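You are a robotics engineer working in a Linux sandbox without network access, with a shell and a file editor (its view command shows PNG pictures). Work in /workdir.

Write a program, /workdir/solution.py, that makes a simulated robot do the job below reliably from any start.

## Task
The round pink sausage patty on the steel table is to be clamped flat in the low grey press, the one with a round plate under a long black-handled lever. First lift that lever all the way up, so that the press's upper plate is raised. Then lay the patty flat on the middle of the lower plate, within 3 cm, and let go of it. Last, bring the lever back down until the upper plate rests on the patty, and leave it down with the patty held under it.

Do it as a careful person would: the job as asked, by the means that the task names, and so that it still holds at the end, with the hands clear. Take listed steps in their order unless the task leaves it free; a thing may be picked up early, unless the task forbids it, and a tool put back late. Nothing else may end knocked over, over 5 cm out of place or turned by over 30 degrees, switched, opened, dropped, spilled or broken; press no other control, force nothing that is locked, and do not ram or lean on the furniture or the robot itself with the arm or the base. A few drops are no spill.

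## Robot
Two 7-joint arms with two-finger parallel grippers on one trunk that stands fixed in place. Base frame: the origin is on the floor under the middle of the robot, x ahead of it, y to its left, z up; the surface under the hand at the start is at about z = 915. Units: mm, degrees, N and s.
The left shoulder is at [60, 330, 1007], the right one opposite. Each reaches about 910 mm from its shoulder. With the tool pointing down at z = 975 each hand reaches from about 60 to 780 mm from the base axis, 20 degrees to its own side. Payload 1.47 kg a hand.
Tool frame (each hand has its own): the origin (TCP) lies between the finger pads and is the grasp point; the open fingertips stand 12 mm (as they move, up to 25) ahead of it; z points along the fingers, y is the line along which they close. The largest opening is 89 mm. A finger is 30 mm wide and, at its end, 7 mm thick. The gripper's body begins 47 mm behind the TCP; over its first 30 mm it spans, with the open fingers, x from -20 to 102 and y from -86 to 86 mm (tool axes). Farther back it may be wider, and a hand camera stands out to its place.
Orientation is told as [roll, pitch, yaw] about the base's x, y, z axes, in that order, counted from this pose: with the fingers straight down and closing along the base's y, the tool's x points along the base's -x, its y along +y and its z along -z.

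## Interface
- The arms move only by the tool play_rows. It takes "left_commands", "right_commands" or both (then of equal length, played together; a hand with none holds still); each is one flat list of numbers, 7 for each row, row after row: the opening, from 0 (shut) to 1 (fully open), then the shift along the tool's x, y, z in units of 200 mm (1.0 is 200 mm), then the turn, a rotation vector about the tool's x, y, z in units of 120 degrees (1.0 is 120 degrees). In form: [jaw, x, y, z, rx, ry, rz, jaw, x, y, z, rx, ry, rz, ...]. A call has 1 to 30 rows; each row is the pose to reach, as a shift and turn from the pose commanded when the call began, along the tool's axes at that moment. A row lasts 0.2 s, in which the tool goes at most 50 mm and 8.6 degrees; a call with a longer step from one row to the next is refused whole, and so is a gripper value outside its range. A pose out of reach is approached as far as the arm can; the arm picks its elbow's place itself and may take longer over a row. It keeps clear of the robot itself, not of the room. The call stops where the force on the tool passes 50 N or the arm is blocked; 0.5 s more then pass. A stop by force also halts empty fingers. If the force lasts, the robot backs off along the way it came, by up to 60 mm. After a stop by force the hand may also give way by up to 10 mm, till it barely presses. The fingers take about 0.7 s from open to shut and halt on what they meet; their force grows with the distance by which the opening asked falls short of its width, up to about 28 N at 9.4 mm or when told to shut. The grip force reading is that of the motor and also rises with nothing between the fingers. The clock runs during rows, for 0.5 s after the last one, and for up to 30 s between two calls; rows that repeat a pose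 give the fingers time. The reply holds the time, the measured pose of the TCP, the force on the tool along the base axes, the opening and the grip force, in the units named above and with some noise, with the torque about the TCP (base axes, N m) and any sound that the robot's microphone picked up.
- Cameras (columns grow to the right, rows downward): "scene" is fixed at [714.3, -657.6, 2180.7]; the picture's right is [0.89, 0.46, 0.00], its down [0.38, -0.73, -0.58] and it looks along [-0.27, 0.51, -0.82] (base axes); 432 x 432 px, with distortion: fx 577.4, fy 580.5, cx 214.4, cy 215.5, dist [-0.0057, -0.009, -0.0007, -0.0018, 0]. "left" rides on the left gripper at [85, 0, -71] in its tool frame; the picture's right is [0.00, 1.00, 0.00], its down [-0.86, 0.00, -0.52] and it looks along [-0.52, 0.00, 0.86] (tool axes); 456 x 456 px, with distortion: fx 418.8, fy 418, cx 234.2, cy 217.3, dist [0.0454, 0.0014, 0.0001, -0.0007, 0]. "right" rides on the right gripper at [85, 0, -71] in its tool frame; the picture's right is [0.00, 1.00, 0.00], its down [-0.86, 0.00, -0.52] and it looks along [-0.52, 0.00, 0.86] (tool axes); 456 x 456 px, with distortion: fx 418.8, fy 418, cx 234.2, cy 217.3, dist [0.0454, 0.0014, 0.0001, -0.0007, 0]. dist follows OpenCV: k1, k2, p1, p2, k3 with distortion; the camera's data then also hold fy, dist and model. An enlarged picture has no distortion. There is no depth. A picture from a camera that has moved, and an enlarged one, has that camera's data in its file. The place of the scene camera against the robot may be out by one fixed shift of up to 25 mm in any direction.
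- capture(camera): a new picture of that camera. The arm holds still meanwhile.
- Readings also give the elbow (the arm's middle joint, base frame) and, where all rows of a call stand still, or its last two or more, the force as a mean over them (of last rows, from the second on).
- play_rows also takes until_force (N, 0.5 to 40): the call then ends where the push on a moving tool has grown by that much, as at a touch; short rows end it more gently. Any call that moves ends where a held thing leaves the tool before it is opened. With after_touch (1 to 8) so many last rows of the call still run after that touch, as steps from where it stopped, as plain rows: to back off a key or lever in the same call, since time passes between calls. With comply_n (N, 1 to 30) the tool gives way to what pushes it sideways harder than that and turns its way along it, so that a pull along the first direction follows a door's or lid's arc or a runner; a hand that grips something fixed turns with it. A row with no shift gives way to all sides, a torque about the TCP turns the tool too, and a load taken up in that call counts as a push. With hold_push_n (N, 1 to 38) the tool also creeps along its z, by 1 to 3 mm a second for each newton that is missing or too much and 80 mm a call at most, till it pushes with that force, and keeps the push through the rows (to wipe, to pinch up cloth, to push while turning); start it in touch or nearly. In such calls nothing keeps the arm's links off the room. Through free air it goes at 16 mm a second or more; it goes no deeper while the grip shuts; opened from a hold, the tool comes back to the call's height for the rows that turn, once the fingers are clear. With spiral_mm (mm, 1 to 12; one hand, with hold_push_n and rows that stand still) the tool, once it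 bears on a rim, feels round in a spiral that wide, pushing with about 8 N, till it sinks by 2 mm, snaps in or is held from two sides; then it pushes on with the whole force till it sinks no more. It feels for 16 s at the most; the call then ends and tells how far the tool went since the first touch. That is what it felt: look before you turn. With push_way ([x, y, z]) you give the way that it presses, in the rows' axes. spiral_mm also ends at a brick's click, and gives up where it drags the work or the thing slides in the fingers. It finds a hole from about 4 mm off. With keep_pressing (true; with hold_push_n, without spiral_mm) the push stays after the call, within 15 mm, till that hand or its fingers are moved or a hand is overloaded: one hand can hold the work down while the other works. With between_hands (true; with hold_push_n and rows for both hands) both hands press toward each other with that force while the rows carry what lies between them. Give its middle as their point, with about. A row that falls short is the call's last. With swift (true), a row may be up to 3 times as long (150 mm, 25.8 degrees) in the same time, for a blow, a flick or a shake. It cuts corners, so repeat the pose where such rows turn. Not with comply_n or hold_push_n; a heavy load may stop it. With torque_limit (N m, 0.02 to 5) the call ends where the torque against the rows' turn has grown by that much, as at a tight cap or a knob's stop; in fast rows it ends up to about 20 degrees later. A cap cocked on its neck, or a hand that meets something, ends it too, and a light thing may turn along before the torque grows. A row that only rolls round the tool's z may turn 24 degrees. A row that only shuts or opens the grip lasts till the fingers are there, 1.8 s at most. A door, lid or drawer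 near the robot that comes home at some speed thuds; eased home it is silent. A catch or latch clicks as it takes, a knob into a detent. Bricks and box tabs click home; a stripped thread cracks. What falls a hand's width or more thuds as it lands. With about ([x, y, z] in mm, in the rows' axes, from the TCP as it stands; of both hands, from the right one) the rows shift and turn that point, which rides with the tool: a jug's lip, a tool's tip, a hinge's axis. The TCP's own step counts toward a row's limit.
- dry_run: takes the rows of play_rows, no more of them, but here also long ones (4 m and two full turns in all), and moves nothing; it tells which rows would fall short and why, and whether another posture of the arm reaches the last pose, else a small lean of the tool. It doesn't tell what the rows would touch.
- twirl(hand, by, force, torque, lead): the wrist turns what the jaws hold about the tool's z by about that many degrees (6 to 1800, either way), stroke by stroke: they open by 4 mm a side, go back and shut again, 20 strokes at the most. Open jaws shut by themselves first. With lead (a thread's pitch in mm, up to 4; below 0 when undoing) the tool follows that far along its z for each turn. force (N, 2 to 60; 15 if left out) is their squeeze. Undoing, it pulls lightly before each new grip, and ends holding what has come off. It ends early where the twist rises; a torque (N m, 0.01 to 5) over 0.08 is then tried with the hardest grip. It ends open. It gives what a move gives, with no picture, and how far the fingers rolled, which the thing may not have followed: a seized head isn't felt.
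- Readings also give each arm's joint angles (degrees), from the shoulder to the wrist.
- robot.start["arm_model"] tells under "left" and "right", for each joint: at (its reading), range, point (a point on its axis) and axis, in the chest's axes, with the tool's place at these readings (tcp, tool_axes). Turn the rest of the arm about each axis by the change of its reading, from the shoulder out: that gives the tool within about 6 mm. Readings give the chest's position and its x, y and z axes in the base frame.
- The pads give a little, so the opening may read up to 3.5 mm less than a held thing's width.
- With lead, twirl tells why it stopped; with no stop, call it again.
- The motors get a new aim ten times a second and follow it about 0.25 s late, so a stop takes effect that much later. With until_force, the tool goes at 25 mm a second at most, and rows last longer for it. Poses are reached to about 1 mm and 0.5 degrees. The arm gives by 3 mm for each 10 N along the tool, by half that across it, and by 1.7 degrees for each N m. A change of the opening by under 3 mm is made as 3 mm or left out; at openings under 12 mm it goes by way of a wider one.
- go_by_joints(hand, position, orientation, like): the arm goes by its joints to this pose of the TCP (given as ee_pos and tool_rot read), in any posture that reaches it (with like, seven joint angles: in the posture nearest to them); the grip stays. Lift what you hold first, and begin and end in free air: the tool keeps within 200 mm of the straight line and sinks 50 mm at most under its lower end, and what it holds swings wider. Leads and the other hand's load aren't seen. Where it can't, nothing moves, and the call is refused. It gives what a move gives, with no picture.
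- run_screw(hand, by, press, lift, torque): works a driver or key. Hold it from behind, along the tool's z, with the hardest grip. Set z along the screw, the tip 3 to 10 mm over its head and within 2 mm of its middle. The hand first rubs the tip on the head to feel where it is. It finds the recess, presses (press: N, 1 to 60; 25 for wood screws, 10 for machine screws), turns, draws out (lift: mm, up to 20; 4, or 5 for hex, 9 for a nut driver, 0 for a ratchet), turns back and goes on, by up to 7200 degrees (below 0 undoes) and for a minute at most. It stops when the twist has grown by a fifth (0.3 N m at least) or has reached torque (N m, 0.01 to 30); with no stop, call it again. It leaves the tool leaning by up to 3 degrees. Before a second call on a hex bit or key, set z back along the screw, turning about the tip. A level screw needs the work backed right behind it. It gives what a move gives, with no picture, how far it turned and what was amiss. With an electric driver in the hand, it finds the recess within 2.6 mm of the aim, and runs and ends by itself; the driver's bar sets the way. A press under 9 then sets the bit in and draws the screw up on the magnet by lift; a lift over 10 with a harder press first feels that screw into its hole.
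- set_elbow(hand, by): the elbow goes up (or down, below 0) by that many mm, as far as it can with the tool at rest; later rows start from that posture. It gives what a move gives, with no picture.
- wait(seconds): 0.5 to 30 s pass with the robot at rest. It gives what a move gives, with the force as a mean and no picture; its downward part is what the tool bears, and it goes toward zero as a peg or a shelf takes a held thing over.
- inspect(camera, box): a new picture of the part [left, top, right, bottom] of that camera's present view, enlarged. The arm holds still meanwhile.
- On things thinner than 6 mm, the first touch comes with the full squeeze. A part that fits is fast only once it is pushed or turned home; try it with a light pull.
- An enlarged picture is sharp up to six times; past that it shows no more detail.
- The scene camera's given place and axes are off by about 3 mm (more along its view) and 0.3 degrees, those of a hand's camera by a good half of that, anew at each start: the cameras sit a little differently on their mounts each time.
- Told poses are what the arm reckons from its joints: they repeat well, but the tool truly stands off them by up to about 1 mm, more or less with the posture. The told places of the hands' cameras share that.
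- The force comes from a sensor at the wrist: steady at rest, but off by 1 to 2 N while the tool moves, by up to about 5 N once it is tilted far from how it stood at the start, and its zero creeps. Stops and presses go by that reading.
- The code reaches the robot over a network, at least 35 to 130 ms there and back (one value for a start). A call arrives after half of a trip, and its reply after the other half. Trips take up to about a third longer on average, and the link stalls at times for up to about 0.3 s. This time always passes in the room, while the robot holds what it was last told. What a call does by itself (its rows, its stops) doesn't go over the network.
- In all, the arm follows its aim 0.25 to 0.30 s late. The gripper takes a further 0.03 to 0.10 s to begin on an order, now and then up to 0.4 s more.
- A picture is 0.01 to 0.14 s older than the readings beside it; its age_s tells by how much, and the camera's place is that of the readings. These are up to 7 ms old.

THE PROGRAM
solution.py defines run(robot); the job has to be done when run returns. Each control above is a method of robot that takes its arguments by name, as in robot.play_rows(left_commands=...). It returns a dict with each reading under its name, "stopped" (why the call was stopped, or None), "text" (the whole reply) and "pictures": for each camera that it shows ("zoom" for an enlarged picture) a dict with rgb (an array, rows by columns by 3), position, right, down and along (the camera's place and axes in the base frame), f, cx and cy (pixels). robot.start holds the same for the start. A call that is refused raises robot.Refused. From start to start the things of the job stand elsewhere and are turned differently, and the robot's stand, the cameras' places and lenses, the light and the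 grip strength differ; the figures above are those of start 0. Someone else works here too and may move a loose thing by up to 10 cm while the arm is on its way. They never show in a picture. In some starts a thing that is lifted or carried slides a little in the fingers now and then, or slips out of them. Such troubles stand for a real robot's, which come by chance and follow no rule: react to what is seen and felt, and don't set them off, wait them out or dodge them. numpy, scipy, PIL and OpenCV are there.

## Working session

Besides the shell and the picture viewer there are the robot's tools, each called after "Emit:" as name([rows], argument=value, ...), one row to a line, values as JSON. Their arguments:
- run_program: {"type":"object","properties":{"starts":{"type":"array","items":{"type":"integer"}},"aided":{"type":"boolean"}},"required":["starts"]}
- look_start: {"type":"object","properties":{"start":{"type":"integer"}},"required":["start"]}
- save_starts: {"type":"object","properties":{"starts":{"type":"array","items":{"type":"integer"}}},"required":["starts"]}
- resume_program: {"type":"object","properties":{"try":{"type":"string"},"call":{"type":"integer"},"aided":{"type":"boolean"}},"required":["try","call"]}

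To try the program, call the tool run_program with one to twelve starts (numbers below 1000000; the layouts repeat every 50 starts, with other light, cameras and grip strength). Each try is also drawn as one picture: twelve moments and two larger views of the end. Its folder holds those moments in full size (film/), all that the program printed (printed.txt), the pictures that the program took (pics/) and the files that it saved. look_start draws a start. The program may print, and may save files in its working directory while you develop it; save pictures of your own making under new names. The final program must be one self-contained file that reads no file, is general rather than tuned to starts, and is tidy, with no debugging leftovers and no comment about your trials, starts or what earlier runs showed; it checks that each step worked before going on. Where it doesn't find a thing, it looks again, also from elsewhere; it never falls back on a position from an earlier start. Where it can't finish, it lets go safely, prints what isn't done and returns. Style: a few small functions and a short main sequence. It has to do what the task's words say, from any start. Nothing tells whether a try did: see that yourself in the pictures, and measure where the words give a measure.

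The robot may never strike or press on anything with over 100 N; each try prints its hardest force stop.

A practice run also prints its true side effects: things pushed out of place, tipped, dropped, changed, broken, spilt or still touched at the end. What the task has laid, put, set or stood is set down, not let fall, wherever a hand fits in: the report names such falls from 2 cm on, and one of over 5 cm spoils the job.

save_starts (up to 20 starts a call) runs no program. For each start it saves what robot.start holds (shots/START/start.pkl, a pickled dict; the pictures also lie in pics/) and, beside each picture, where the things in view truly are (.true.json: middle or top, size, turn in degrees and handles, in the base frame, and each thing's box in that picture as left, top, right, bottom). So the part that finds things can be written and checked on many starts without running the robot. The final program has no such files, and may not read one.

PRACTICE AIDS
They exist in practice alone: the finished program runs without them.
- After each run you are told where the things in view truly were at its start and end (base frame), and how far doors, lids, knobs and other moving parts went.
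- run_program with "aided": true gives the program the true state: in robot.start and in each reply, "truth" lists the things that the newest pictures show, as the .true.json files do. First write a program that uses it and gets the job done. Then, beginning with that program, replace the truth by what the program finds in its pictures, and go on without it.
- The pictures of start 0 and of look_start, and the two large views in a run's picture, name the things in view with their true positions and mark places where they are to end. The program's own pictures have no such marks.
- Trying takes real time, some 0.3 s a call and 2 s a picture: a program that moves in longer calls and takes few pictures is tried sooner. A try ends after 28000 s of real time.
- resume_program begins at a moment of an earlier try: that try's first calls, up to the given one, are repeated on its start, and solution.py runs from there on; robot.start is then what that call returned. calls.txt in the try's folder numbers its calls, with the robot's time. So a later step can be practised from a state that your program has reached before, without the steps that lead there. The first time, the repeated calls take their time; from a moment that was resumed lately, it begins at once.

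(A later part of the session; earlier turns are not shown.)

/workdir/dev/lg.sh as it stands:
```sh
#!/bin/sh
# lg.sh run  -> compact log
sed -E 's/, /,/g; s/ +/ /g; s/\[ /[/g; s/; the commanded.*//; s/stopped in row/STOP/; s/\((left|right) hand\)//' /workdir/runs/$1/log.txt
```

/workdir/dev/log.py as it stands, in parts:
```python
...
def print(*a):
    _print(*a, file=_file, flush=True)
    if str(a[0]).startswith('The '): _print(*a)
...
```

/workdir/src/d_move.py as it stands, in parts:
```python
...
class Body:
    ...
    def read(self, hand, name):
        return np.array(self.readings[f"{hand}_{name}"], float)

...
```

```bash
cd /workdir && dev/lg.sh 018_start19 | tail -52 | cut -c1-220
```

```text
>> feel_lever (95.45015125378934,6427.355717930049) [0.0s]
#97 play n6 186.9 l [626.7,-83.3,1283.5] [-158.5,-74.8,82.1] F [20.2,2.8,-4.4] op 33.3 10.1 q [24 15 -1 90 117 60 68] 
>> feel_lever (86.46387344215391,6324.067932432896) [0.0s]
#98 play n6 189.6 l [576.6,-78.5,1278.3] [168.3,-73.9,111.5] F [20.2,4.4,-1.9] op 33.3 9.9 q [24 9 0 100 118 67 57] 
>> feel_lever (77.33692166797644,6191.740501494958) [0.0s]
#99 play n6 192.2 l [528.8,-74.0,1265.7] [141.4,-69.9,134.5] F [20.1,7.2,0.1] op 33.3 11.0 q [23 4 0 109 116 72 47] 
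>> feel_lever (68.34144267805976,6051.616571594796) [0.0s]
#100 play n6 195.0 l [483.5,-69.8,1246.0] [124.4,-63.6,147.7] F [19.5,9.6,3.9] op 33.3 10.9 q [23 -1 0 116 113 78 37] 
>> feel_lever (59.34127487913858,6106.842644777855) [0.0s]
#101 play n6 197.7 l [442.9,-65.9,1219.8] [113.0,-56.0,155.4] F [18.5,15.7,7.1] op 33.6 10.4 q [23 -4 0 123 110 81 26] 
>> feel_lever (50.56397826076613,6102.335454397903) [0.0s]
#102 play n6 200.4 l [400.0,-73.8,1183.8] [102.4,-48.8,160.9] F [16.4,3.9,7.9] op 32.7 9.0 q [23 -6 1 128 105 82 16] 
>> feel_lever (40.264076914218954,5695.734382343749) [0.0s]
#103 play n6 203.1 l [367.8,-73.6,1144.9] [95.2,-40.7,164.6] F [13.7,3.1,11.3] op 32.7 8.9 q [24 -8 2 133 102 81 5] 
>> feel_lever (31.21852895296185,5810.739539246248) [0.0s]
#104 play n6 205.8 l [342.5,-74.7,1100.2] [89.2,-32.2,166.8] F [10.8,1.6,14.0] op 32.4 8.1 q [24 -9 4 138 99 79 -7] 
>> feel_lever (22.08179183713212,5953.33983599899) [0.0s]
#105 play n6 208.5 l [324.5,-75.6,1051.8] [84.1,-23.7,168.8] F [8.3,0.9,15.1] op 32.4 8.7 q [25 -9 6 142 98 75 -20] 
>> feel_lever (12.956545314823275,5855.450375125632) [0.0s]
#106 play n6 211.2 l [314.4,-76.8,1001.1] [79.0,-15.0,170.2] F [5.1,0.5,16.5] op 32.4 8.7 q [26 -6 8 144 99 69 -32] 
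>> feel_lever (3.829227792600973,5955.2836373336295) [0.0s]
#107 play n3 212.4 l [314.0,-76.7,997.4] [79.0,-14.4,170.5] F [5.4,-0.1,16.0] op 32.4 8.1 q [26 -6 8 145 99 69 -34] 
>> feel_lever (3.1728363177198986,5795.20516130366) [0.0s]
#108 play n3 213.6 l [313.7,-76.6,994.7] [78.4,-13.8,170.5] F [5.1,0.3,16.6] op 32.4 8.3 q [26 -6 8 145 99 68 -34] 
>> feel_lever (2.6790802720460616,5971.46808189783) [0.0s]
#109 play n3 214.9 l [313.3,-76.6,990.9] [78.3,-13.2,170.8] F [5.5,-0.1,15.8] op 32.4 8.8 q [26 -6 8 145 100 68 -35] 
>> feel_lever (2.005695306602632,5713.172304257169) [0.0s]
#110 play n3 216.1 l [313.1,-77.0,988.0] [77.8,-12.6,170.8] F [5.2,-0.4,16.3] op 32.4 8.9 q [26 -6 8 145 100 67 -36] 
>> feel_lever (1.5046732885409009,5856.239686163452) [0.0s]
#111 play n3 217.3 l [312.6,-77.0,984.0] [77.8,-12.4,170.7] F [4.7,0.7,17.0] op 32.4 8.3 q [26 -5 8 145 100 67 -37] 
>> feel_lever (0.790259907633908,6062.034345719826) [0.0s]
#112 play n3 218.6 l [312.7,-77.9,981.3] [77.3,-11.5,170.7] F [3.3,0.6,17.5] op 32.7 8.8 q [26 -5 8 145 100 67 -38] 
>> feel_lever (0.3848618951617759,6183.024871488639) [0.0s]
#113 play n3 219.8 l [312.5,-78.0,979.1] [77.4,-10.9,170.9] F [4.3,-0.8,19.8] op 33.3 10.0 q [26 -5 8 145 100 66 -39] 
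>> feel_lever (0.05358784723343011,6944.468760098913) [0.0s]
#114 play n3 221.2 l [312.7,-77.8,977.5] [77.1,-10.2,170.9] F [3.5,0.2,22.3] op 33.6 11.1 q [26 -5 9 145 100 66 -40] 
>> feel_lever (-0.20569929882407362,7733.485694701179) [0.0s]
#115 play n3 222.4 l [312.8,-78.4,975.7] [77.0,-9.7,171.1] F [2.9,1.3,25.9] op 33.9 12.3 q [26 -5 9 146 101 66 -40] 
>> feel_lever (-0.4627896664399479,8881.83168230775) [0.0s]
#116 play n3 224.5 l [307.9,-76.9,982.7] [77.6,-13.9,170.1] F [1.0,-3.1,2.4] op 30.0 1.5 q [26 -5 8 145 99 68 -35] 
#117 play n3 225.9 l [308.1,-77.0,981.9] [77.1,-13.9,170.2] F [0.9,-1.9,-0.4] op 56.1 0.0 q [26 -5 8 145 99 67 -35] 
#118 play n6 230.0 l [325.9,4.4,999.9] [77.1,-13.9,170.3] F [0.7,-1.5,-0.2] op 56.1 0.1 q [23 -12 -4 149 85 76 -32] 
#119 go_b dq0 231.4 l [300.6,60.4,1171.1] [59.9,5.6,151.2] F [0.9,-1.3,0.3] op 56.1 0.0 q [15 -26 -2 126 57 96 -21] 
#120 go_b dq1 232.9 l [232.9,191.4,1276.8] [24.6,9.7,152.1] F [0.4,-1.1,-0.1] op 56.1 0.0 q [8 -41 -2 103 28 115 -10] 
#121 go_b dq0 235.1 l [80.8,330.1,1355.8] [-0.1,20.0,-180.0] F [0.0,0.6,-0.8] op 56.1 0.2 q [0 -55 0 80 0 135 0] 
>> work_lever True angle -0.5 [3.1s]
#122 capture {'camera': 'scene'}
>> lever_angle 4.0 [0.0s]
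#123 capture {'camera': 'scene'}
 disc [604.6 -57.8 930. ] 0.17
>> find_patty None [0.0s]
>> is_clamped True [0.0s]
```

```bash
cd /workdir && dev/lg.sh 018_start13 | sed -n '/^#54 /,/plan_move/p' | grep -vE "^(left|right)_" | cut -c1-240 | head -60; dev/lg.sh 018_start13 | sed -n '1,/^#35 /p' | grep -E "search|feel|#2[0-9]" | cut -c1-240
```

```text
#54 play n3 95.2 r [664.0,-26.1,1287.0] [31.8,-41.1,33.7] F [-14.1,9.6,14.8] op 34.6 11.6 q [-157 -47 115 21 101 101 154] 
 TEXT time_s: 95.2
>> feel_lever (100.57744636178596,5803.183244269454) [0.0s]
#55 play n3 97.4 r [664.3,-24.7,1283.8] [31.7,-40.7,33.7] F [-25.5,7.5,6.2] op 35.0 13.7 q [-159 -46 126 19 91 99 155] 
>> feel_lever (100.6709343313148,8792.584563251205) [0.0s]
#56 play n6 100.0 r [637.8,-46.4,1281.2] [30.1,-50.8,36.4] F [11.0,-1.5,-2.9] op 31.5 4.7 q [-123 -26 110 68 81 87 128] 
#57 play n3 102.3 r [638.4,-46.9,1281.0] [30.2,-50.8,36.3] F [0.9,-0.3,0.2] op 55.9 0.0 q [-124 -27 110 67 81 88 128] 
#58 play n6 106.4 r [613.2,-112.7,1330.9] [30.2,-50.8,36.8] F [1.0,-0.4,0.0] op 55.9 0.0 q [-130 -23 108 63 80 97 130] 
#59 go_b dq0 108.8 r [550.1,-141.9,1283.0] [5.3,-29.9,59.6] F [0.3,-0.2,-0.2] op 55.9 0.0 q [-110 -24 87 64 59 107 120] 
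#60 go_b dq2 110.1 r [463.6,-207.6,1289.3] [-3.6,-8.5,64.8] F [0.3,-0.5,0.3] op 55.9 0.1 q [-89 -25 66 65 36 117 110] 
#61 go_b dq2 111.5 r [391.1,-228.4,1278.1] [-3.4,3.3,69.9] F [0.3,-0.4,0.1] op 55.9 0.0 q [-64 -28 50 75 20 119 104] 
#62 go_b dq1 112.8 r [321.5,-269.9,1273.1] [-0.8,13.4,76.0] F [0.1,-0.4,0.3] op 55.9 0.2 q [-41 -31 36 84 4 122 96] 
#63 go_b dq1 114.3 r [243.4,-262.1,1318.1] [-0.6,14.3,109.7] F [0.3,-0.6,0.2] op 55.9 0.0 q [-28 -38 24 83 3 126 64] 
#64 go_b dq0 115.8 r [157.7,-280.7,1347.3] [-0.7,16.4,144.5] F [0.5,-0.4,0.2] op 55.9 0.1 q [-14 -47 12 81 1 130 32] 
#65 go_b dq0 117.2 r [80.1,-330.0,1355.8] [-0.2,20.2,-179.8] F [0.5,-0.2,0.0] op 55.9 0.1 q [0 -55 0 80 0 135 0] 
>> work_lever True angle 100.7 [4.2s]
#66 capture {'camera': 'scene'}
>> lever_angle 100.0 [0.0s]
#67 capture {'camera': 'scene'}
>> note_fruit None [array([369.1, 59.4,915. ]),array([337.5,144.1,915. ])] [0.1s]
 disc [575.9 90.4 915. ] 1.0
>> find_patty [575.9 90.4 915. ] [0.0s]
>> search Plan left score 0.81 room 1.00 choice [68. 78. 59. 35. 37. 77. 9. 92.] q [14. 4. 4. 108. 17. 56. -57.] [0.9s]
>> search Plan right score 0.84 room 1.00 choice [33. 41. 50. 28. 39. 55. 43. 50.] q [39. 39. 16. 56. -28. 85. -91.] [0.9s]
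>> plan_move (carry_task,[489.1 -50.6 930. ],Plan right score 0.84 room 1.00 choice [33. 41. 50. 28. 39. 55. 43. 50.] q [39. 39. 16. 56. -28. 85. -91.]) [1.8s]
>> search Plan left score 0.95 room 1.00 choice [40. 0. 57. 0.] q [150. -52. -65. 80. -35. 90. -32.] [0.1s]
>> search Plan right score 0.97 room 1.00 choice [65. 0. 99. 0.] q [18. 20. -2. 52. 31. 124. -113.] [0.1s]
>> search Plan left score 0.67 room 0.88 choice [75. 84. 100. 39. 45. 10. 88.] q [35. -32. -11. 156. 76. 69. -7.] [0.8s]
>> search Plan right score 0.70 room 1.00 choice [11. 82. 99. 60. 30. 91. 0.] q [-62. -34. 43. 145. 62. 126. -32.] [0.8s]
#20 play n3 31.2 r [80.7,-330.0,1355.0] [-0.1,20.1,179.9] F [0.6,0.2,-0.2] op 55.9 0.1 q [0 -55 0 80 0 135 0] 
#21 go_b dq0 33.6 r [174.9,-277.2,1270.4] [0.5,4.7,-178.1] F [0.3,-0.1,0.0] op 55.9 0.0 q [-22 -53 10 100 11 127 -10] 
#22 go_b dq1 34.8 r [246.3,-282.2,1151.9] [-9.0,-8.0,178.5] F [0.2,-0.1,0.0] op 55.9 0.0 q [-41 -51 19 121 21 118 -20] 
#23 go_b dq4 35.8 r [233.8,-268.5,1123.8] [-18.0,-15.9,-178.2] F [0.2,-0.1,0.1] op 55.9 0.2 q [-48 -50 22 125 26 124 -26] 
#24 go_b dq4 37.0 r [261.5,-208.8,1068.3] [-43.9,-21.0,-168.8] F [0.4,0.0,0.4] op 55.9 0.1 q [-52 -40 31 135 43 123 -28] 
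#25 go_b dq5 38.2 r [278.7,-156.0,1043.4] [-69.9,-22.1,-164.6] F [0.5,-1.0,0.5] op 55.9 0.0 q [-57 -31 39 145 61 123 -31] 
#26 play n6 42.5 r [245.7,-77.9,1015.3] [-69.8,-21.3,-164.7] F [0.4,-0.4,0.3] op 55.9 0.0 q [-46 -43 44 155 77 120 -26] 
#27 play n3 44.1 r [245.7,-78.0,1015.1] [-69.8,-21.8,-164.8] F [0.4,-0.8,0.5] op 23.6 27.7 q [-46 -43 44 155 77 120 -26] 
#28 play n3 45.5 r [245.7,-78.0,1015.1] [-69.8,-21.8,-164.8] F [0.3,-0.8,0.5] op 30.0 0.1 q [-46 -43 44 155 77 120 -26] 
#29 play n6 48.2 r [256.0,-78.8,1060.8] [-75.0,-28.4,-166.9] F [-2.7,-9.5,-20.0] op 33.4 10.6 q [-47 -43 40 153 80 125 -14] 
>> feel_lever (12.353877180496967,6857.822858365543) [0.0s]
>> feel_lever (21.297446585050924,6850.7782595078315) [0.0s]
>> feel_lever (30.25171325111762,6767.1778758081455) [0.0s]
>> feel_lever (39.31400611717078,6565.458161172446) [0.0s]
>> feel_lever (48.24961757021183,6510.68428215977) [0.0s]
>> feel_lever (57.26762491451025,6226.067625429551) [0.0s]
```

```bash
cd /workdir && cat > dev/lag.py <<'E'
import sys,re,numpy as np
for run in sys.argv[1:]:
    L=open(f'/workdir/runs/{run}/log.txt').read().splitlines()
    ang=5.0; goal=100; aim=ang; out=[]; stop=False
    for l in L:
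        if l.startswith('#'): stop='stopped' in l
        m=re.match(r'>> feel_lever \(([-\d.e]+), ([-\d.e]+)\)',l)
        if m:
            way=1 if goal==100 else -1
            step=np.clip(way*(goal-ang)-3,0.6,9)
            a,t=float(m[1]),float(m[2]); aim+=way*step
            out.append(f"{a:.0f}:{way*(aim-a):.1f}{'S' if stop else ''}"); ang=a
            if stop: aim=a
        if l.startswith('>> work_lever'):
            print(run,goal,l[14:19],' '.join(out)); out=[]
            if 'True' in l: goal=1 if goal==100 else 100
            aim=ang
E
python3 dev/lag.py 016_start30 016_start57 016_start73 018_start13 018_start19
```

```text
016_start30 100 True  9:4.8 18:4.8 28:4.4 37:4.4 46:4.0 55:3.8 64:3.7 73:3.6 82:3.7 91:3.8 97:3.8 98:3.9 98:3.8 99:3.9 99:3.8 100:4.2 100:4.8
016_start30 1 True  93:2.5 84:2.6 75:2.6 67:2.9 58:3.1 49:3.3 40:3.7 32:4.0 23:4.7 15:5.2 6:5.4 4:5.4 3:5.4 3:5.4 2:5.6 2:5.6 1:5.6 1:5.7 0:5.9 0:6.3 -0:6.7 -0:7.4S 0:0.8 0:1.5 0:2.1 0:2.6 0:3.2 0:3.7 0:4.3 0:4.9 -0:5.4 -0:5.8 -0:6.4
016_start57 100 True  9:5.1 18:5.2 27:5.1 36:5.0 45:4.5 54:4.7 63:4.7 72:5.0 81:5.1 89:5.6 97:5.7 97:5.8 98:5.9 99:5.8 99:6.0 100:5.8 100:6.4 100:7.0
016_start57 1 True  94:3.1 85:3.1 76:3.2 67:3.4 58:3.6 50:3.8 41:4.3 33:4.8 24:5.4 16:6.1 7:5.9 4:6.2 4:6.3 3:6.0 2:6.0 2:6.1 1:5.9 1:6.3 0:6.5 0:6.9 0:7.3 0:7.9
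016_start73 100 True  9:5.1 18:4.9 27:4.8 37:4.5 46:4.3 55:4.1 64:4.1 73:4.1 82:4.3 90:4.5 97:4.7 97:4.7 98:4.7 99:4.7 99:4.9 100:4.8 100:4.9 100:5.3 100:6.0
016_start73 1 True  94:2.4 85:2.5 76:2.5 67:2.7 58:2.9 50:3.2 41:3.7 32:3.9 24:4.2 15:4.9 7:5.2 4:5.1 3:5.3 3:5.4 2:5.4 2:5.4 1:5.4 1:5.6 0:5.9 0:6.4 0:6.9 0:7.6S 1:0.8 1:1.4 1:2.0 0:2.6 0:3.1 0:3.7 0:4.2 0:4.8 0:5.3 0:5.8
018_start13 100 True  12:1.6 21:1.7 30:1.7 39:1.7 48:1.8 57:1.7 66:1.9 75:2.1 84:2.2 92:2.8 97:3.2 97:3.3 98:3.3 98:3.5 99:3.6 99:3.6 100:3.7 100:3.9 100:4.1 100:4.7 101:5.2 101:5.8 101:6.4 101:7.0 101:7.6 101:8.2 101:8.7
018_start13 1 True  96:4.1 87:4.4 78:4.7 69:4.7 61:4.9 51:4.0 41:3.7 32:3.4 23:3.3 14:3.2 5:3.0 4:3.0 3:3.0 3:3.0 2:2.9 2:3.1 1:3.1 1:3.2 0:3.4 0:4.0
018_start19 100 True  12:2.0 21:2.1 30:2.0 39:1.9 48:1.9 57:2.0 66:2.2 75:2.4 83:2.7 92:2.9 97:3.3 97:3.2 98:3.4 98:3.3 99:3.3 100:3.4 100:3.5 100:4.1 100:4.7
018_start19 1 True  95:4.4 86:4.5 77:4.3 68:4.3 59:4.3 51:4.6 40:3.3 31:3.2 22:3.1 13:2.9 4:2.8 3:2.7 3:2.8 2:2.8 2:2.9 1:2.7 0:2.9 0:3.2 -0:3.5 -0:3.9
```

Emit:
run_program(starts=[20,21,24,25,26,27,28,29,31,33,34,35])

```text
start 20: the program ran to its end; ended at 270 s after 130 calls; force stops 0; side effects: none; picture: runs/019_start20/film.png
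truly, at the start (base frame, mm): tortilla press lever middle [407.0, -120.0, 978.0], turned to 95.0 degrees (shut 0.0, open 102.0); sausage patty middle [545.0, 111.0, 921.0], turned -123.0 degrees; tortilla press plate top [491.0, -125.0, 930.0], turned -94.0 degrees; citrus press lever middle [630.0, 286.0, 1294.0], turned to -0.0 degrees (shut 0.0, open 110.0); juice glass middle [393.0, 473.0, 958.0], turned -94.0 degrees; orange half middle [382.0, 215.0, 933.0], turned -94.0 degrees; orange half middle [400.0, 128.0, 933.0], turned -94.0 degrees
truly, at the end (base frame, mm): tortilla press lever middle [406.0, -119.0, 966.0], turned to 99.3 degrees (shut 0.0, open 102.0); sausage patty middle [492.0, -127.0, 936.0], turned -138.0 degrees; tortilla press plate top [491.0, -125.0, 930.0], turned -94.0 degrees
truly, parts that move: tortilla press lever turns from 0 (shut) to 102 (open) degrees: 95 at the start, -0 to 100 on the way, 99.3 at the end; citrus press lever turns from 0 (shut) to 110 (open) degrees: -0 at the start, -0 to -0 on the way, -0 at the end; rolling pin drawer slides from 0 (shut) to 338 (open) mm: 0 at the start, 0 to 0 on the way, 0 at the end; scoop drawer slides from 0 (shut) to 338 (open) mm: 0 at the start, 0 to 0 on the way, 0 at the end

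start 21: the program ran to its end; ended at 259 s after 150 calls; force stops 0; side effects: none; picture: runs/019_start21/film.png
truly, at the start (base frame, mm): tortilla press lever middle [463.0, -156.0, 978.0], turned to 95.0 degrees (shut 0.0, open 102.0); sausage patty middle [597.0, 32.0, 921.0], turned 163.0 degrees; tortilla press plate top [547.0, -150.0, 930.0], turned -86.0 degrees; juice glass middle [368.0, 429.0, 958.0], turned -86.0 degrees; citrus press lever middle [629.0, 276.0, 1294.0], turned to -0.0 degrees (shut 0.0, open 110.0); orange half middle [392.0, 192.0, 933.0], turned -86.0 degrees; orange half middle [421.0, 108.0, 933.0], turned -86.0 degrees; soup bowl middle [415.0, 623.0, 943.0], turned -86.0 degrees
truly, at the end (base frame, mm): tortilla press lever middle [462.0, -156.0, 965.0], turned to 99.4 degrees (shut 0.0, open 102.0); sausage patty middle [547.0, -151.0, 936.0], turned 164.0 degrees; tortilla press plate top [547.0, -150.0, 930.0], turned -86.0 degrees
truly, parts that move: tortilla press lever turns from 0 (shut) to 102 (open) degrees: 95 at the start, -0 to 100.1 on the way, 99.4 at the end; citrus press lever turns from 0 (shut) to 110 (open) degrees: -0 at the start, -0 to -0 on the way, -0 at the end; rolling pin drawer slides from 0 (shut) to 338 (open) mm: 0 at the start, 0 to 0 on the way, 0 at the end; scoop drawer slides from 0 (shut) to 338 (open) mm: 0 at the start, 0 to 0 on the way, 0 at the end

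start 24: the program ran to its end; ended at 280 s after 137 calls; force stops 0; side effects: none; picture: runs/019_start24/film.png
truly, at the start (base frame, mm): tortilla press lever middle [448.0, -119.0, 978.0], turned to 95.0 degrees (shut 0.0, open 102.0); sausage patty middle [631.0, 106.0, 921.0], turned -141.0 degrees; tortilla press plate top [531.0, -128.0, 930.0], turned -96.0 degrees; juice glass middle [458.0, 473.0, 958.0], turned -96.0 degrees; orange half middle [398.0, 161.0, 933.0], turned -96.0 degrees; citrus press lever middle [687.0, 277.0, 1294.0], turned to -0.0 degrees (shut 0.0, open 110.0); orange half middle [413.0, 73.0, 933.0], turned -96.0 degrees; can opener head middle [528.0, -470.0, 1147.0], slid to 0.0 (shut 0.0, open 85.0)
truly, at the end (base frame, mm): tortilla press lever middle [447.0, -119.0, 966.0], turned to 99.3 degrees (shut 0.0, open 102.0); sausage patty middle [533.0, -131.0, 936.0], turned 146.0 degrees; tortilla press plate top [531.0, -128.0, 930.0], turned -96.0 degrees
truly, parts that move: tortilla press lever turns from 0 (shut) to 102 (open) degrees: 95 at the start, 0 to 100.1 on the way, 99.3 at the end; citrus press lever turns from 0 (shut) to 110 (open) degrees: -0 at the start, -0 to -0 on the way, -0 at the end; can opener head slides from 0 (shut) to 85 (open) mm: 0 at the start, 0 to 0 on the way, 0 at the end; rolling pin drawer slides from 0 (shut) to 338 (open) mm: 0 at the start, 0 to 0 on the way, 0 at the end; scoop drawer slides from 0 (shut) to 338 (open) mm: 0 at the start, 0 to 0 on the way, 0 at the end

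start 25: the program ran to its end; ended at 221 s after 117 calls; force stops 0; side effects: none; picture: runs/019_start25/film.png
truly, at the start (base frame, mm): tortilla press lever middle [497.0, -128.0, 978.0], turned to 95.0 degrees (shut 0.0, open 102.0); sausage patty middle [698.0, 152.0, 921.0], turned -55.0 degrees; tortilla press plate top [581.0, -127.0, 930.0], turned -89.0 degrees; juice glass middle [433.0, 461.0, 958.0], turned -89.0 degrees; citrus press lever middle [685.0, 294.0, 1294.0], turned to -0.0 degrees (shut 0.0, open 110.0); orange half middle [446.0, 112.0, 933.0], turned -89.0 degrees
truly, at the end (base frame, mm): tortilla press lever middle [496.0, -128.0, 966.0], turned to 99.3 degrees (shut 0.0, open 102.0); sausage patty middle [580.0, -127.0, 936.0], turned -118.0 degrees; tortilla press plate top [581.0, -127.0, 930.0], turned -89.0 degrees
truly, parts that move: tortilla press lever turns from 0 (shut) to 102 (open) degrees: 95 at the start, -0 to 100.1 on the way, 99.3 at the end; citrus press lever turns from 0 (shut) to 110 (open) degrees: -0 at the start, -0 to -0 on the way, -0 at the end; can opener head slides from 0 (shut) to 85 (open) mm: 0 at the start, 0 to 0 on the way, 0 at the end; can opener crank turns from 0 (shut) to 360 (open) degrees: 0 at the start, 0 to 0 on the way, 0 at the end; rolling pin drawer slides from 0 (shut) to 338 (open) mm: 0 at the start, 0 to 0 on the way, 0 at the end; scoop drawer slides from 0 (shut) to 338 (open) mm: 0 at the start, 0 to 0 on the way, 0 at the end

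start 26: the program ran to its end; ended at 234 s after 124 calls; force stops 0; side effects: none; picture: runs/019_start26/film.png
truly, at the start (base frame, mm): tortilla press lever middle [426.0, -58.0, 978.0], turned to 95.0 degrees (shut 0.0, open 102.0); sausage patty middle [566.0, 170.0, 921.0], turned 21.0 degrees; tortilla press plate top [510.0, -55.0, 930.0], turned -88.0 degrees; citrus press lever middle [605.0, 368.0, 1294.0], turned to -0.0 degrees (shut 0.0, open 110.0); orange half middle [441.0, 215.0, 933.0], turned -88.0 degrees; juice glass middle [349.0, 529.0, 958.0], turned -88.0 degrees; orange half middle [468.0, 130.0, 933.0], turned -88.0 degrees; can opener crank middle [555.0, -448.0, 1274.0], turned to 0.0 degrees (shut 0.0, open 360.0); can opener head middle [557.0, -394.0, 1147.0], slid to 0.0 (shut 0.0, open 85.0)
truly, at the end (base frame, mm): tortilla press lever middle [426.0, -58.0, 964.0], turned to 99.9 degrees (shut 0.0, open 102.0); sausage patty middle [511.0, -55.0, 936.0], turned -9.0 degrees; tortilla press plate top [510.0, -55.0, 930.0], turned -88.0 degrees
truly, parts that move: tortilla press lever turns from 0 (shut) to 102 (open) degrees: 95 at the start, -0 to 100.1 on the way, 99.9 at the end; citrus press lever turns from 0 (shut) to 110 (open) degrees: -0 at the start, -0 to -0 on the way, -0 at the end; can opener crank turns from 0 (shut) to 360 (open) degrees: 0 at the start, 0 to 0 on the way, 0 at the end; can opener head slides from 0 (shut) to 85 (open) mm: 0 at the start, 0 to 0 on the way, 0 at the end; rolling pin drawer slides from 0 (shut) to 338 (open) mm: 0 at the start, 0 to 0 on the way, 0 at the end; scoop drawer slides from 0 (shut) to 338 (open) mm: 0 at the start, 0 to 0 on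 the way, 0 at the end

start 27: the program ran to its end; ended at 230 s after 128 calls; force stops 0; side effects: none; picture: runs/019_start27/film.png
truly, at the start (base frame, mm): tortilla press lever middle [452.0, -75.0, 978.0], turned to 95.0 degrees (shut 0.0, open 102.0); sausage patty middle [658.0, 108.0, 921.0], turned 31.0 degrees; tortilla press plate top [536.0, -72.0, 930.0], turned -88.0 degrees; citrus press lever middle [630.0, 352.0, 1294.0], turned to -0.0 degrees (shut 0.0, open 110.0); orange half middle [487.0, 199.0, 933.0], turned -88.0 degrees; juice glass middle [373.0, 512.0, 958.0], turned -88.0 degrees; orange half middle [515.0, 114.0, 933.0], turned -88.0 degrees; can opener crank middle [581.0, -465.0, 1274.0], turned to 0.0 degrees (shut 0.0, open 360.0)
truly, at the end (base frame, mm): tortilla press lever middle [451.0, -75.0, 966.0], turned to 99.3 degrees (shut 0.0, open 102.0); sausage patty middle [540.0, -75.0, 936.0], turned 52.0 degrees; tortilla press plate top [536.0, -72.0, 930.0], turned -88.0 degrees
truly, parts that move: tortilla press lever turns from 0 (shut) to 102 (open) degrees: 95 at the start, -0 to 100.1 on the way, 99.3 at the end; citrus press lever turns from 0 (shut) to 110 (open) degrees: -0 at the start, -0 to -0 on the way, -0 at the end; can opener crank turns from 0 (shut) to 360 (open) degrees: 0 at the start, 0 to 0 on the way, 0 at the end; can opener head slides from 0 (shut) to 85 (open) mm: 0 at the start, 0 to 0 on the way, 0 at the end; rolling pin drawer slides from 0 (shut) to 338 (open) mm: 0 at the start, 0 to 0 on the way, 0 at the end

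start 28: the program ran to its end; ended at 261 s after 146 calls; force stops 0; side effects: none; picture: runs/019_start28/film.png
truly, at the start (base frame, mm): tortilla press lever middle [468.0, -64.0, 978.0], turned to 95.0 degrees (shut 0.0, open 102.0); sausage patty middle [640.0, 120.0, 921.0], turned -38.0 degrees; tortilla press plate top [552.0, -59.0, 930.0], turned -87.0 degrees; citrus press lever middle [638.0, 367.0, 1294.0], turned to -0.0 degrees (shut 0.0, open 110.0); can opener head middle [605.0, -396.0, 1147.0], slid to 0.0 (shut 0.0, open 85.0); orange half middle [487.0, 211.0, 933.0], turned -87.0 degrees; juice glass middle [379.0, 522.0, 958.0], turned -87.0 degrees; orange half middle [515.0, 126.0, 933.0], turned -87.0 degrees
truly, at the end (base frame, mm): tortilla press lever middle [467.0, -64.0, 965.0], turned to 99.3 degrees (shut 0.0, open 102.0); sausage patty middle [547.0, -55.0, 937.0], turned -12.0 degrees; tortilla press plate top [552.0, -59.0, 930.0], turned -87.0 degrees
truly, parts that move: tortilla press lever turns from 0 (shut) to 102 (open) degrees: 95 at the start, 0 to 100 on the way, 99.3 at the end; citrus press lever turns from 0 (shut) to 110 (open) degrees: -0 at the start, -0 to -0 on the way, -0 at the end; can opener head slides from 0 (shut) to 85 (open) mm: 0 at the start, 0 to 0 on the way, 0 at the end; rolling pin drawer slides from 0 (shut) to 338 (open) mm: 0 at the start, 0 to 0 on the way, 0 at the end

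start 29: the program ran to its end; ended at 206 s after 115 calls; force stops 0; side effects: none; picture: runs/019_start29/film.png
truly, at the start (base frame, mm): tortilla press lever middle [442.0, -88.0, 978.0], turned to 95.0 degrees (shut 0.0, open 102.0); sausage patty middle [614.0, 75.0, 921.0], turned 179.0 degrees; tortilla press plate top [526.0, -88.0, 930.0], turned -90.0 degrees; citrus press lever middle [633.0, 333.0, 1294.0], turned to -0.0 degrees (shut 0.0, open 110.0); juice glass middle [382.0, 501.0, 958.0], turned -90.0 degrees; orange half middle [446.0, 185.0, 933.0], turned -90.0 degrees; orange half middle [471.0, 99.0, 933.0], turned -90.0 degrees; strawberry middle [440.0, 671.0, 947.0], turned -90.0 degrees
truly, at the end (base frame, mm): tortilla press lever middle [442.0, -88.0, 966.0], turned to 99.2 degrees (shut 0.0, open 102.0); sausage patty middle [526.0, -90.0, 937.0], turned 176.0 degrees; tortilla press plate top [526.0, -88.0, 930.0], turned -90.0 degrees
truly, parts that move: tortilla press lever turns from 0 (shut) to 102 (open) degrees: 95 at the start, -0 to 100.1 on the way, 99.2 at the end; citrus press lever turns from 0 (shut) to 110 (open) degrees: -0 at the start, -0 to -0 on the way, -0 at the end; can opener head slides from 0 (shut) to 85 (open) mm: 0 at the start, 0 to 0 on the way, 0 at the end; rolling pin drawer slides from 0 (shut) to 338 (open) mm: 0 at the start, 0 to 0 on the way, 0 at the end

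start 31: the program ran to its end; ended at 211 s after 116 calls; force stops 0; side effects: none; picture: runs/019_start31/film.png
truly, at the start (base frame, mm): tortilla press lever middle [423.0, -110.0, 978.0], turned to 95.0 degrees (shut 0.0, open 102.0); sausage patty middle [575.0, 22.0, 921.0], turned -170.0 degrees; juice glass middle [431.0, 483.0, 958.0], turned -96.0 degrees; citrus press lever middle [661.0, 287.0, 1294.0], turned to -0.0 degrees (shut 0.0, open 110.0); orange half middle [374.0, 170.0, 933.0], turned -96.0 degrees; orange half middle [388.0, 82.0, 933.0], turned -96.0 degrees
truly, at the end (base frame, mm): tortilla press lever middle [422.0, -110.0, 966.0], turned to 99.2 degrees (shut 0.0, open 102.0); sausage patty middle [507.0, -120.0, 936.0], turned -161.0 degrees; tortilla press plate top [507.0, -119.0, 930.0], turned -96.0 degrees
truly, parts that move: tortilla press lever turns from 0 (shut) to 102 (open) degrees: 95 at the start, -0 to 100.1 on the way, 99.2 at the end; citrus press lever turns from 0 (shut) to 110 (open) degrees: -0 at the start, -0 to -0 on the way, -0 at the end; rolling pin drawer slides from 0 (shut) to 338 (open) mm: 0 at the start, 0 to 0 on the way, 0 at the end; scoop drawer slides from 0 (shut) to 338 (open) mm: 0 at the start, 0 to 0 on the way, 0 at the end

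start 33: the program ran to its end; ended at 265 s after 141 calls; force stops 0; side effects: none; picture: runs/019_start33/film.png
truly, at the start (base frame, mm): tortilla press lever middle [449.0, -51.0, 978.0], turned to 95.0 degrees (shut 0.0, open 102.0); sausage patty middle [586.0, 187.0, 921.0], turned -140.0 degrees; tortilla press plate top [533.0, -44.0, 930.0], turned -85.0 degrees; citrus press lever middle [605.0, 384.0, 1294.0], turned to -0.0 degrees (shut 0.0, open 110.0); can opener head middle [597.0, -380.0, 1147.0], slid to 0.0 (shut 0.0, open 85.0); orange half middle [440.0, 222.0, 933.0], turned -85.0 degrees; juice glass middle [341.0, 531.0, 958.0], turned -85.0 degrees; orange half middle [471.0, 138.0, 933.0], turned -85.0 degrees
truly, at the end (base frame, mm): tortilla press lever middle [448.0, -51.0, 966.0], turned to 99.3 degrees (shut 0.0, open 102.0); sausage patty middle [530.0, -45.0, 936.0], turned -128.0 degrees; tortilla press plate top [533.0, -44.0, 930.0], turned -85.0 degrees
truly, parts that move: tortilla press lever turns from 0 (shut) to 102 (open) degrees: 95 at the start, -0 to 100.2 on the way, 99.3 at the end; citrus press lever turns from 0 (shut) to 110 (open) degrees: -0 at the start, -0 to -0 on the way, -0 at the end; can opener head slides from 0 (shut) to 85 (open) mm: 0 at the start, 0 to 0 on the way, 0 at the end

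start 34: the program ran to its end; ended at 216 s after 120 calls; force stops 0; side effects: none; picture: runs/019_start34/film.png
truly, at the start (base frame, mm): tortilla press lever middle [449.0, 23.0, 978.0], turned to 95.0 degrees (shut 0.0, open 102.0); sausage patty middle [667.0, 166.0, 921.0], turned -120.0 degrees; tortilla press plate top [533.0, 25.0, 930.0], turned -88.0 degrees; can opener crank middle [574.0, -368.0, 1274.0], turned to 0.0 degrees (shut 0.0, open 360.0); can opener head middle [577.0, -314.0, 1147.0], slid to 0.0 (shut 0.0, open 85.0)
truly, at the end (base frame, mm): tortilla press lever middle [448.0, 23.0, 966.0], turned to 99.3 degrees (shut 0.0, open 102.0); sausage patty middle [533.0, 25.0, 937.0], turned -135.0 degrees; tortilla press plate top [533.0, 25.0, 930.0], turned -88.0 degrees
truly, parts that move: tortilla press lever turns from 0 (shut) to 102 (open) degrees: 95 at the start, -0 to 100 on the way, 99.3 at the end; can opener crank turns from 0 (shut) to 360 (open) degrees: 0 at the start, 0 to 0 on the way, 0 at the end; can opener head slides from 0 (shut) to 85 (open) mm: 0 at the start, 0 to 0 on the way, 0 at the end; citrus press lever turns from 0 (shut) to 110 (open) degrees: -0 at the start, -0 to -0 on the way, -0 at the end; rolling pin drawer slides from 0 (shut) to 338 (open) mm: 0 at the start, 0 to 0 on the way, 0 at the end

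start 35: the program ran to its end; ended at 219 s after 119 calls; force stops 0; side effects: none; picture: runs/019_start35/film.png
truly, at the start (base frame, mm): tortilla press lever middle [486.0, -111.0, 978.0], turned to 95.0 degrees (shut 0.0, open 102.0); sausage patty middle [677.0, 154.0, 921.0], turned -96.0 degrees; tortilla press plate top [570.0, -111.0, 930.0], turned -90.0 degrees; citrus press lever middle [681.0, 308.0, 1294.0], turned to -0.0 degrees (shut 0.0, open 110.0); can opener head middle [603.0, -451.0, 1147.0], slid to 0.0 (shut 0.0, open 85.0); juice glass middle [432.0, 479.0, 958.0], turned -90.0 degrees; orange half middle [499.0, 162.0, 933.0], turned -90.0 degrees; orange half middle [523.0, 76.0, 933.0], turned -90.0 degrees
truly, at the end (base frame, mm): tortilla press lever middle [485.0, -111.0, 965.0], turned to 99.3 degrees (shut 0.0, open 102.0); sausage patty middle [570.0, -112.0, 936.0], turned -75.0 degrees; tortilla press plate top [570.0, -111.0, 930.0], turned -90.0 degrees
truly, parts that move: tortilla press lever turns from 0 (shut) to 102 (open) degrees: 95 at the start, -0 to 100 on the way, 99.3 at the end; citrus press lever turns from 0 (shut) to 110 (open) degrees: -0 at the start, -0 to -0 on the way, -0 at the end; can opener head slides from 0 (shut) to 85 (open) mm: 0 at the start, 0 to 0 on the way, 0 at the end
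```

```bash
cd /workdir && for s in 20 21 24 25 26 27 28 29 31 33 34 35; do echo "== $s"; cat runs/019_start$s/printed.txt | head -5; dev/lg.sh 019_start$s | grep -E "STOP|REFUSED|TEXT|lift_patty F|home_in None|work_lever|is_clamped F|ease_down F" | grep -v "op 7[2-5].*changed by as much" | cut -c1-200; done; dev/lg.sh 019_start26 | tail -42 | cut -c1-200
```

```text
== 20
>> work_lever True angle 100.4 [2.8s]
#74 play n4 142.0 l [543.3,111.4,962.5] [-0.1,-2.0,11.6] F [-0.1,-0.2,0.0] op 70.0 0.1 q [20 10 5 105 -2 63 -142] STOP 4 : the held thing left the tool
>> lift_patty False [0.0s]
>> work_lever True angle 0.1 [2.7s]
== 21
>> work_lever True angle 100.2 [3.9s]
>> home_in None [1.5s]
>> home_in None [1.5s]
>> home_in None [1.5s]
>> work_lever True angle 0.2 [1.6s]
== 24
>> work_lever True angle 99.8 [3.6s]
>> home_in None [1.3s]
>> lift_patty False [0.0s]
>> work_lever True angle -0.0 [2.6s]
== 25
>> work_lever True angle 100.3 [3.9s]
>> work_lever True angle 0.1 [2.8s]
== 26
>> work_lever True angle 100.3 [2.8s]
>> home_in None [0.2s]
>> work_lever True angle -0.1 [3.7s]
== 27
>> work_lever True angle 99.9 [2.8s]
#72 play n19 124.5 l [545.4,32.3,964.6] [0.2,-17.9,0.4] F [0.1,0.2,-0.1] op 71.0 0.0 q [11 10 25 111 -20 47 -132] STOP 8 : the held thing left the tool
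>> work_lever True angle -0.1 [2.6s]
== 28
>> work_lever True angle 100.3 [1.7s]
#68 play n19 118.8 r [524.9,29.4,966.2] [-0.4,18.8,165.7] F [0.3,0.3,0.7] op 70.7 0.0 q [12 18 35 101 -31 57 75] STOP 9 : the held thing left the tool
#82 play n20 145.1 r [472.0,-15.2,964.9] [0.1,-2.7,-77.6] F [-0.4,-0.2,1.2] op 70.4 0.1 q [-6 15 49 104 -15 68 -54] STOP 7 : the held thing left the tool
>> ease_down False [0.0s]
>> work_lever True angle 0.4 [2.9s]
== 29
>> work_lever True angle 99.4 [2.8s]
>> work_lever True angle 0.1 [1.6s]
== 31
>> work_lever True angle 100.4 [3.9s]
>> work_lever True angle -0.1 [1.8s]
== 33
>> work_lever True angle 100.2 [2.9s]
#69 play n19 128.2 l [533.4,47.5,966.2] [0.0,-7.1,30.4] F [-0.1,-0.3,0.4] op 70.7 0.1 q [26 13 7 101 -9 62 -112] STOP 9 : the held thing left the tool
>> ease_down False [0.0s]
>> work_lever True angle -0.1 [1.6s]
== 34
>> work_lever True angle 100.2 [2.8s]
>> home_in None [0.4s]
>> work_lever True angle -0.0 [2.9s]
== 35
>> work_lever True angle 100.4 [2.5s]
#76 go_by_joints REFUSED it found no way there; nothing moved {'hand': 'left','position': array([474.7, -25.9,1397.2]),'orientation': array([69.7, -37. ,-164.7]),'like': array([-3.4,-4.9,20.7,83.6,71.
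>> work_lever True angle 0.3 [2.8s]
>> feel_lever (49.069555279287826,4860.024593164118) [0.0s]
#102 play n6 198.4 l [350.0,-48.4,1184.3] [93.4,-50.6,175.8] F [14.1,6.5,9.2] op 33.6 8.1 q [-40 -49 51 145 126 104 36] 
>> feel_lever (39.97062202843691,4932.732856590128) [0.0s]
#103 play n6 201.1 l [318.2,-51.0,1143.8] [89.6,-41.7,174.1] F [11.3,5.9,12.0] op 33.6 8.5 q [-40 -52 53 149 124 110 24] 
>> feel_lever (30.771045558948895,4900.147652730255) [0.0s]
#104 play n6 203.8 l [292.6,-54.5,1098.9] [85.4,-33.5,172.7] F [8.4,4.1,14.2] op 33.6 7.7 q [-41 -54 57 153 123 114 12] 
>> feel_lever (21.603867940331927,4956.2673776659485) [0.0s]
#105 play n6 206.4 l [275.2,-56.4,1051.1] [80.7,-25.4,171.2] F [7.5,2.3,14.8] op 33.6 7.3 q [-42 -56 62 154 121 116 -1] 
>> feel_lever (12.611888803312933,4924.104514313811) [0.0s]
#106 play n6 209.0 l [265.6,-58.4,1002.0] [75.8,-18.2,170.1] F [3.2,1.8,16.1] op 33.2 7.6 q [-44 -59 68 156 121 116 -12] 
>> feel_lever (3.7911413107312657,4982.974113389294) [0.0s]
#107 play n3 210.2 l [265.6,-58.8,999.5] [75.3,-17.7,169.7] F [3.3,1.9,15.7] op 33.2 7.5 q [-45 -59 69 155 120 116 -13] 
>> feel_lever (3.3745230540710076,4849.699052298147) [0.0s]
#108 play n3 211.5 l [264.9,-58.8,995.6] [74.7,-17.1,169.7] F [3.3,0.6,16.3] op 33.6 7.4 q [-45 -59 69 155 120 116 -13] 
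>> feel_lever (2.6961157805326117,5044.9989956823365) [0.0s]
#109 play n3 212.7 l [264.8,-58.8,992.3] [74.6,-16.6,169.9] F [2.5,1.7,15.8] op 33.2 6.8 q [-45 -59 70 156 121 116 -14] 
>> feel_lever (2.091476583110344,4852.92094253391) [0.0s]
#110 play n3 213.9 l [264.2,-59.0,988.8] [74.5,-16.1,169.6] F [3.7,-0.9,16.1] op 33.6 7.2 q [-45 -60 70 156 121 116 -15] 
>> feel_lever (1.505964375047377,4981.685403654084) [0.0s]
#111 play n3 215.1 l [264.2,-59.3,985.8] [73.9,-15.5,169.6] F [4.2,-0.3,16.4] op 33.6 7.9 q [-45 -60 71 156 121 116 -15] 
>> feel_lever (0.9958480373465239,5082.120841249902) [0.0s]
#112 play n3 216.3 l [264.1,-59.1,982.2] [73.5,-14.9,169.5] F [3.5,-0.6,17.6] op 33.6 8.3 q [-45 -60 71 156 121 116 -16] 
>> feel_lever (0.34962846089277927,5452.5690654639675) [0.0s]
#113 play n3 217.5 l [264.0,-59.3,980.3] [73.3,-14.7,169.2] F [3.2,0.1,20.1] op 34.4 8.7 q [-46 -60 71 155 121 116 -17] 
>> feel_lever (0.09352135950684211,6263.888686496557) [0.0s]
#114 play n3 218.7 l [263.9,-59.2,978.8] [73.6,-14.1,169.2] F [1.4,1.2,24.5] op 35.3 11.6 q [-46 -60 72 156 121 116 -18] 
>> feel_lever (-0.09121128906767803,7678.3050815408715) [0.0s]
#115 play n3 220.1 l [261.8,-58.9,984.4] [73.5,-16.7,169.6] F [0.1,0.2,2.2] op 30.4 0.0 q [-45 -60 70 156 120 116 -14] 
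#116 play n3 221.5 l [261.8,-58.9,984.6] [73.5,-16.8,169.7] F [-0.1,-0.2,1.8] op 56.5 0.0 q [-45 -60 70 156 121 116 -14] 
#117 play n6 225.5 l [283.7,20.2,1007.5] [73.6,-16.7,169.8] F [0.2,-0.1,2.0] op 56.5 0.0 q [-58 -58 62 156 104 128 -22] 
#118 go_b dq4 227.8 l [222.5,31.9,1064.7] [68.2,-23.6,152.2] F [0.1,-0.3,1.1] op 56.5 0.1 q [-42 -41 48 143 77 125 -19] 
#119 go_b dq4 229.1 l [207.1,100.9,1101.8] [58.5,-30.5,143.3] F [-0.3,-0.2,1.2] op 56.5 0.0 q [-33 -30 36 131 53 129 -16] 
#120 go_b dq2 230.3 l [180.2,110.2,1165.9] [28.6,-16.5,144.5] F [0.2,0.0,0.9] op 56.5 0.0 q [-13 -39 25 115 39 126 -12] 
#121 go_b dq0 231.5 l [141.6,149.6,1271.2] [9.6,6.6,141.7] F [0.0,0.3,0.7] op 56.5 0.1 q [7 -48 13 100 25 122 -9] 
#122 go_b dq0 233.6 l [80.4,329.3,1355.2] [-0.2,20.1,179.9] F [0.3,1.1,0.3] op 56.5 0.0 q [0 -55 0 80 0 135 0] 
>> work_lever True angle -0.1 [3.7s]
#123 capture {'camera': 'scene'}
>> lever_angle 0.5 [0.0s]
#124 capture {'camera': 'scene'}
 disc [564.1 -16.9 930. ] 0.22
>> find_patty None [0.0s]
>> is_clamped True [0.0s]
```

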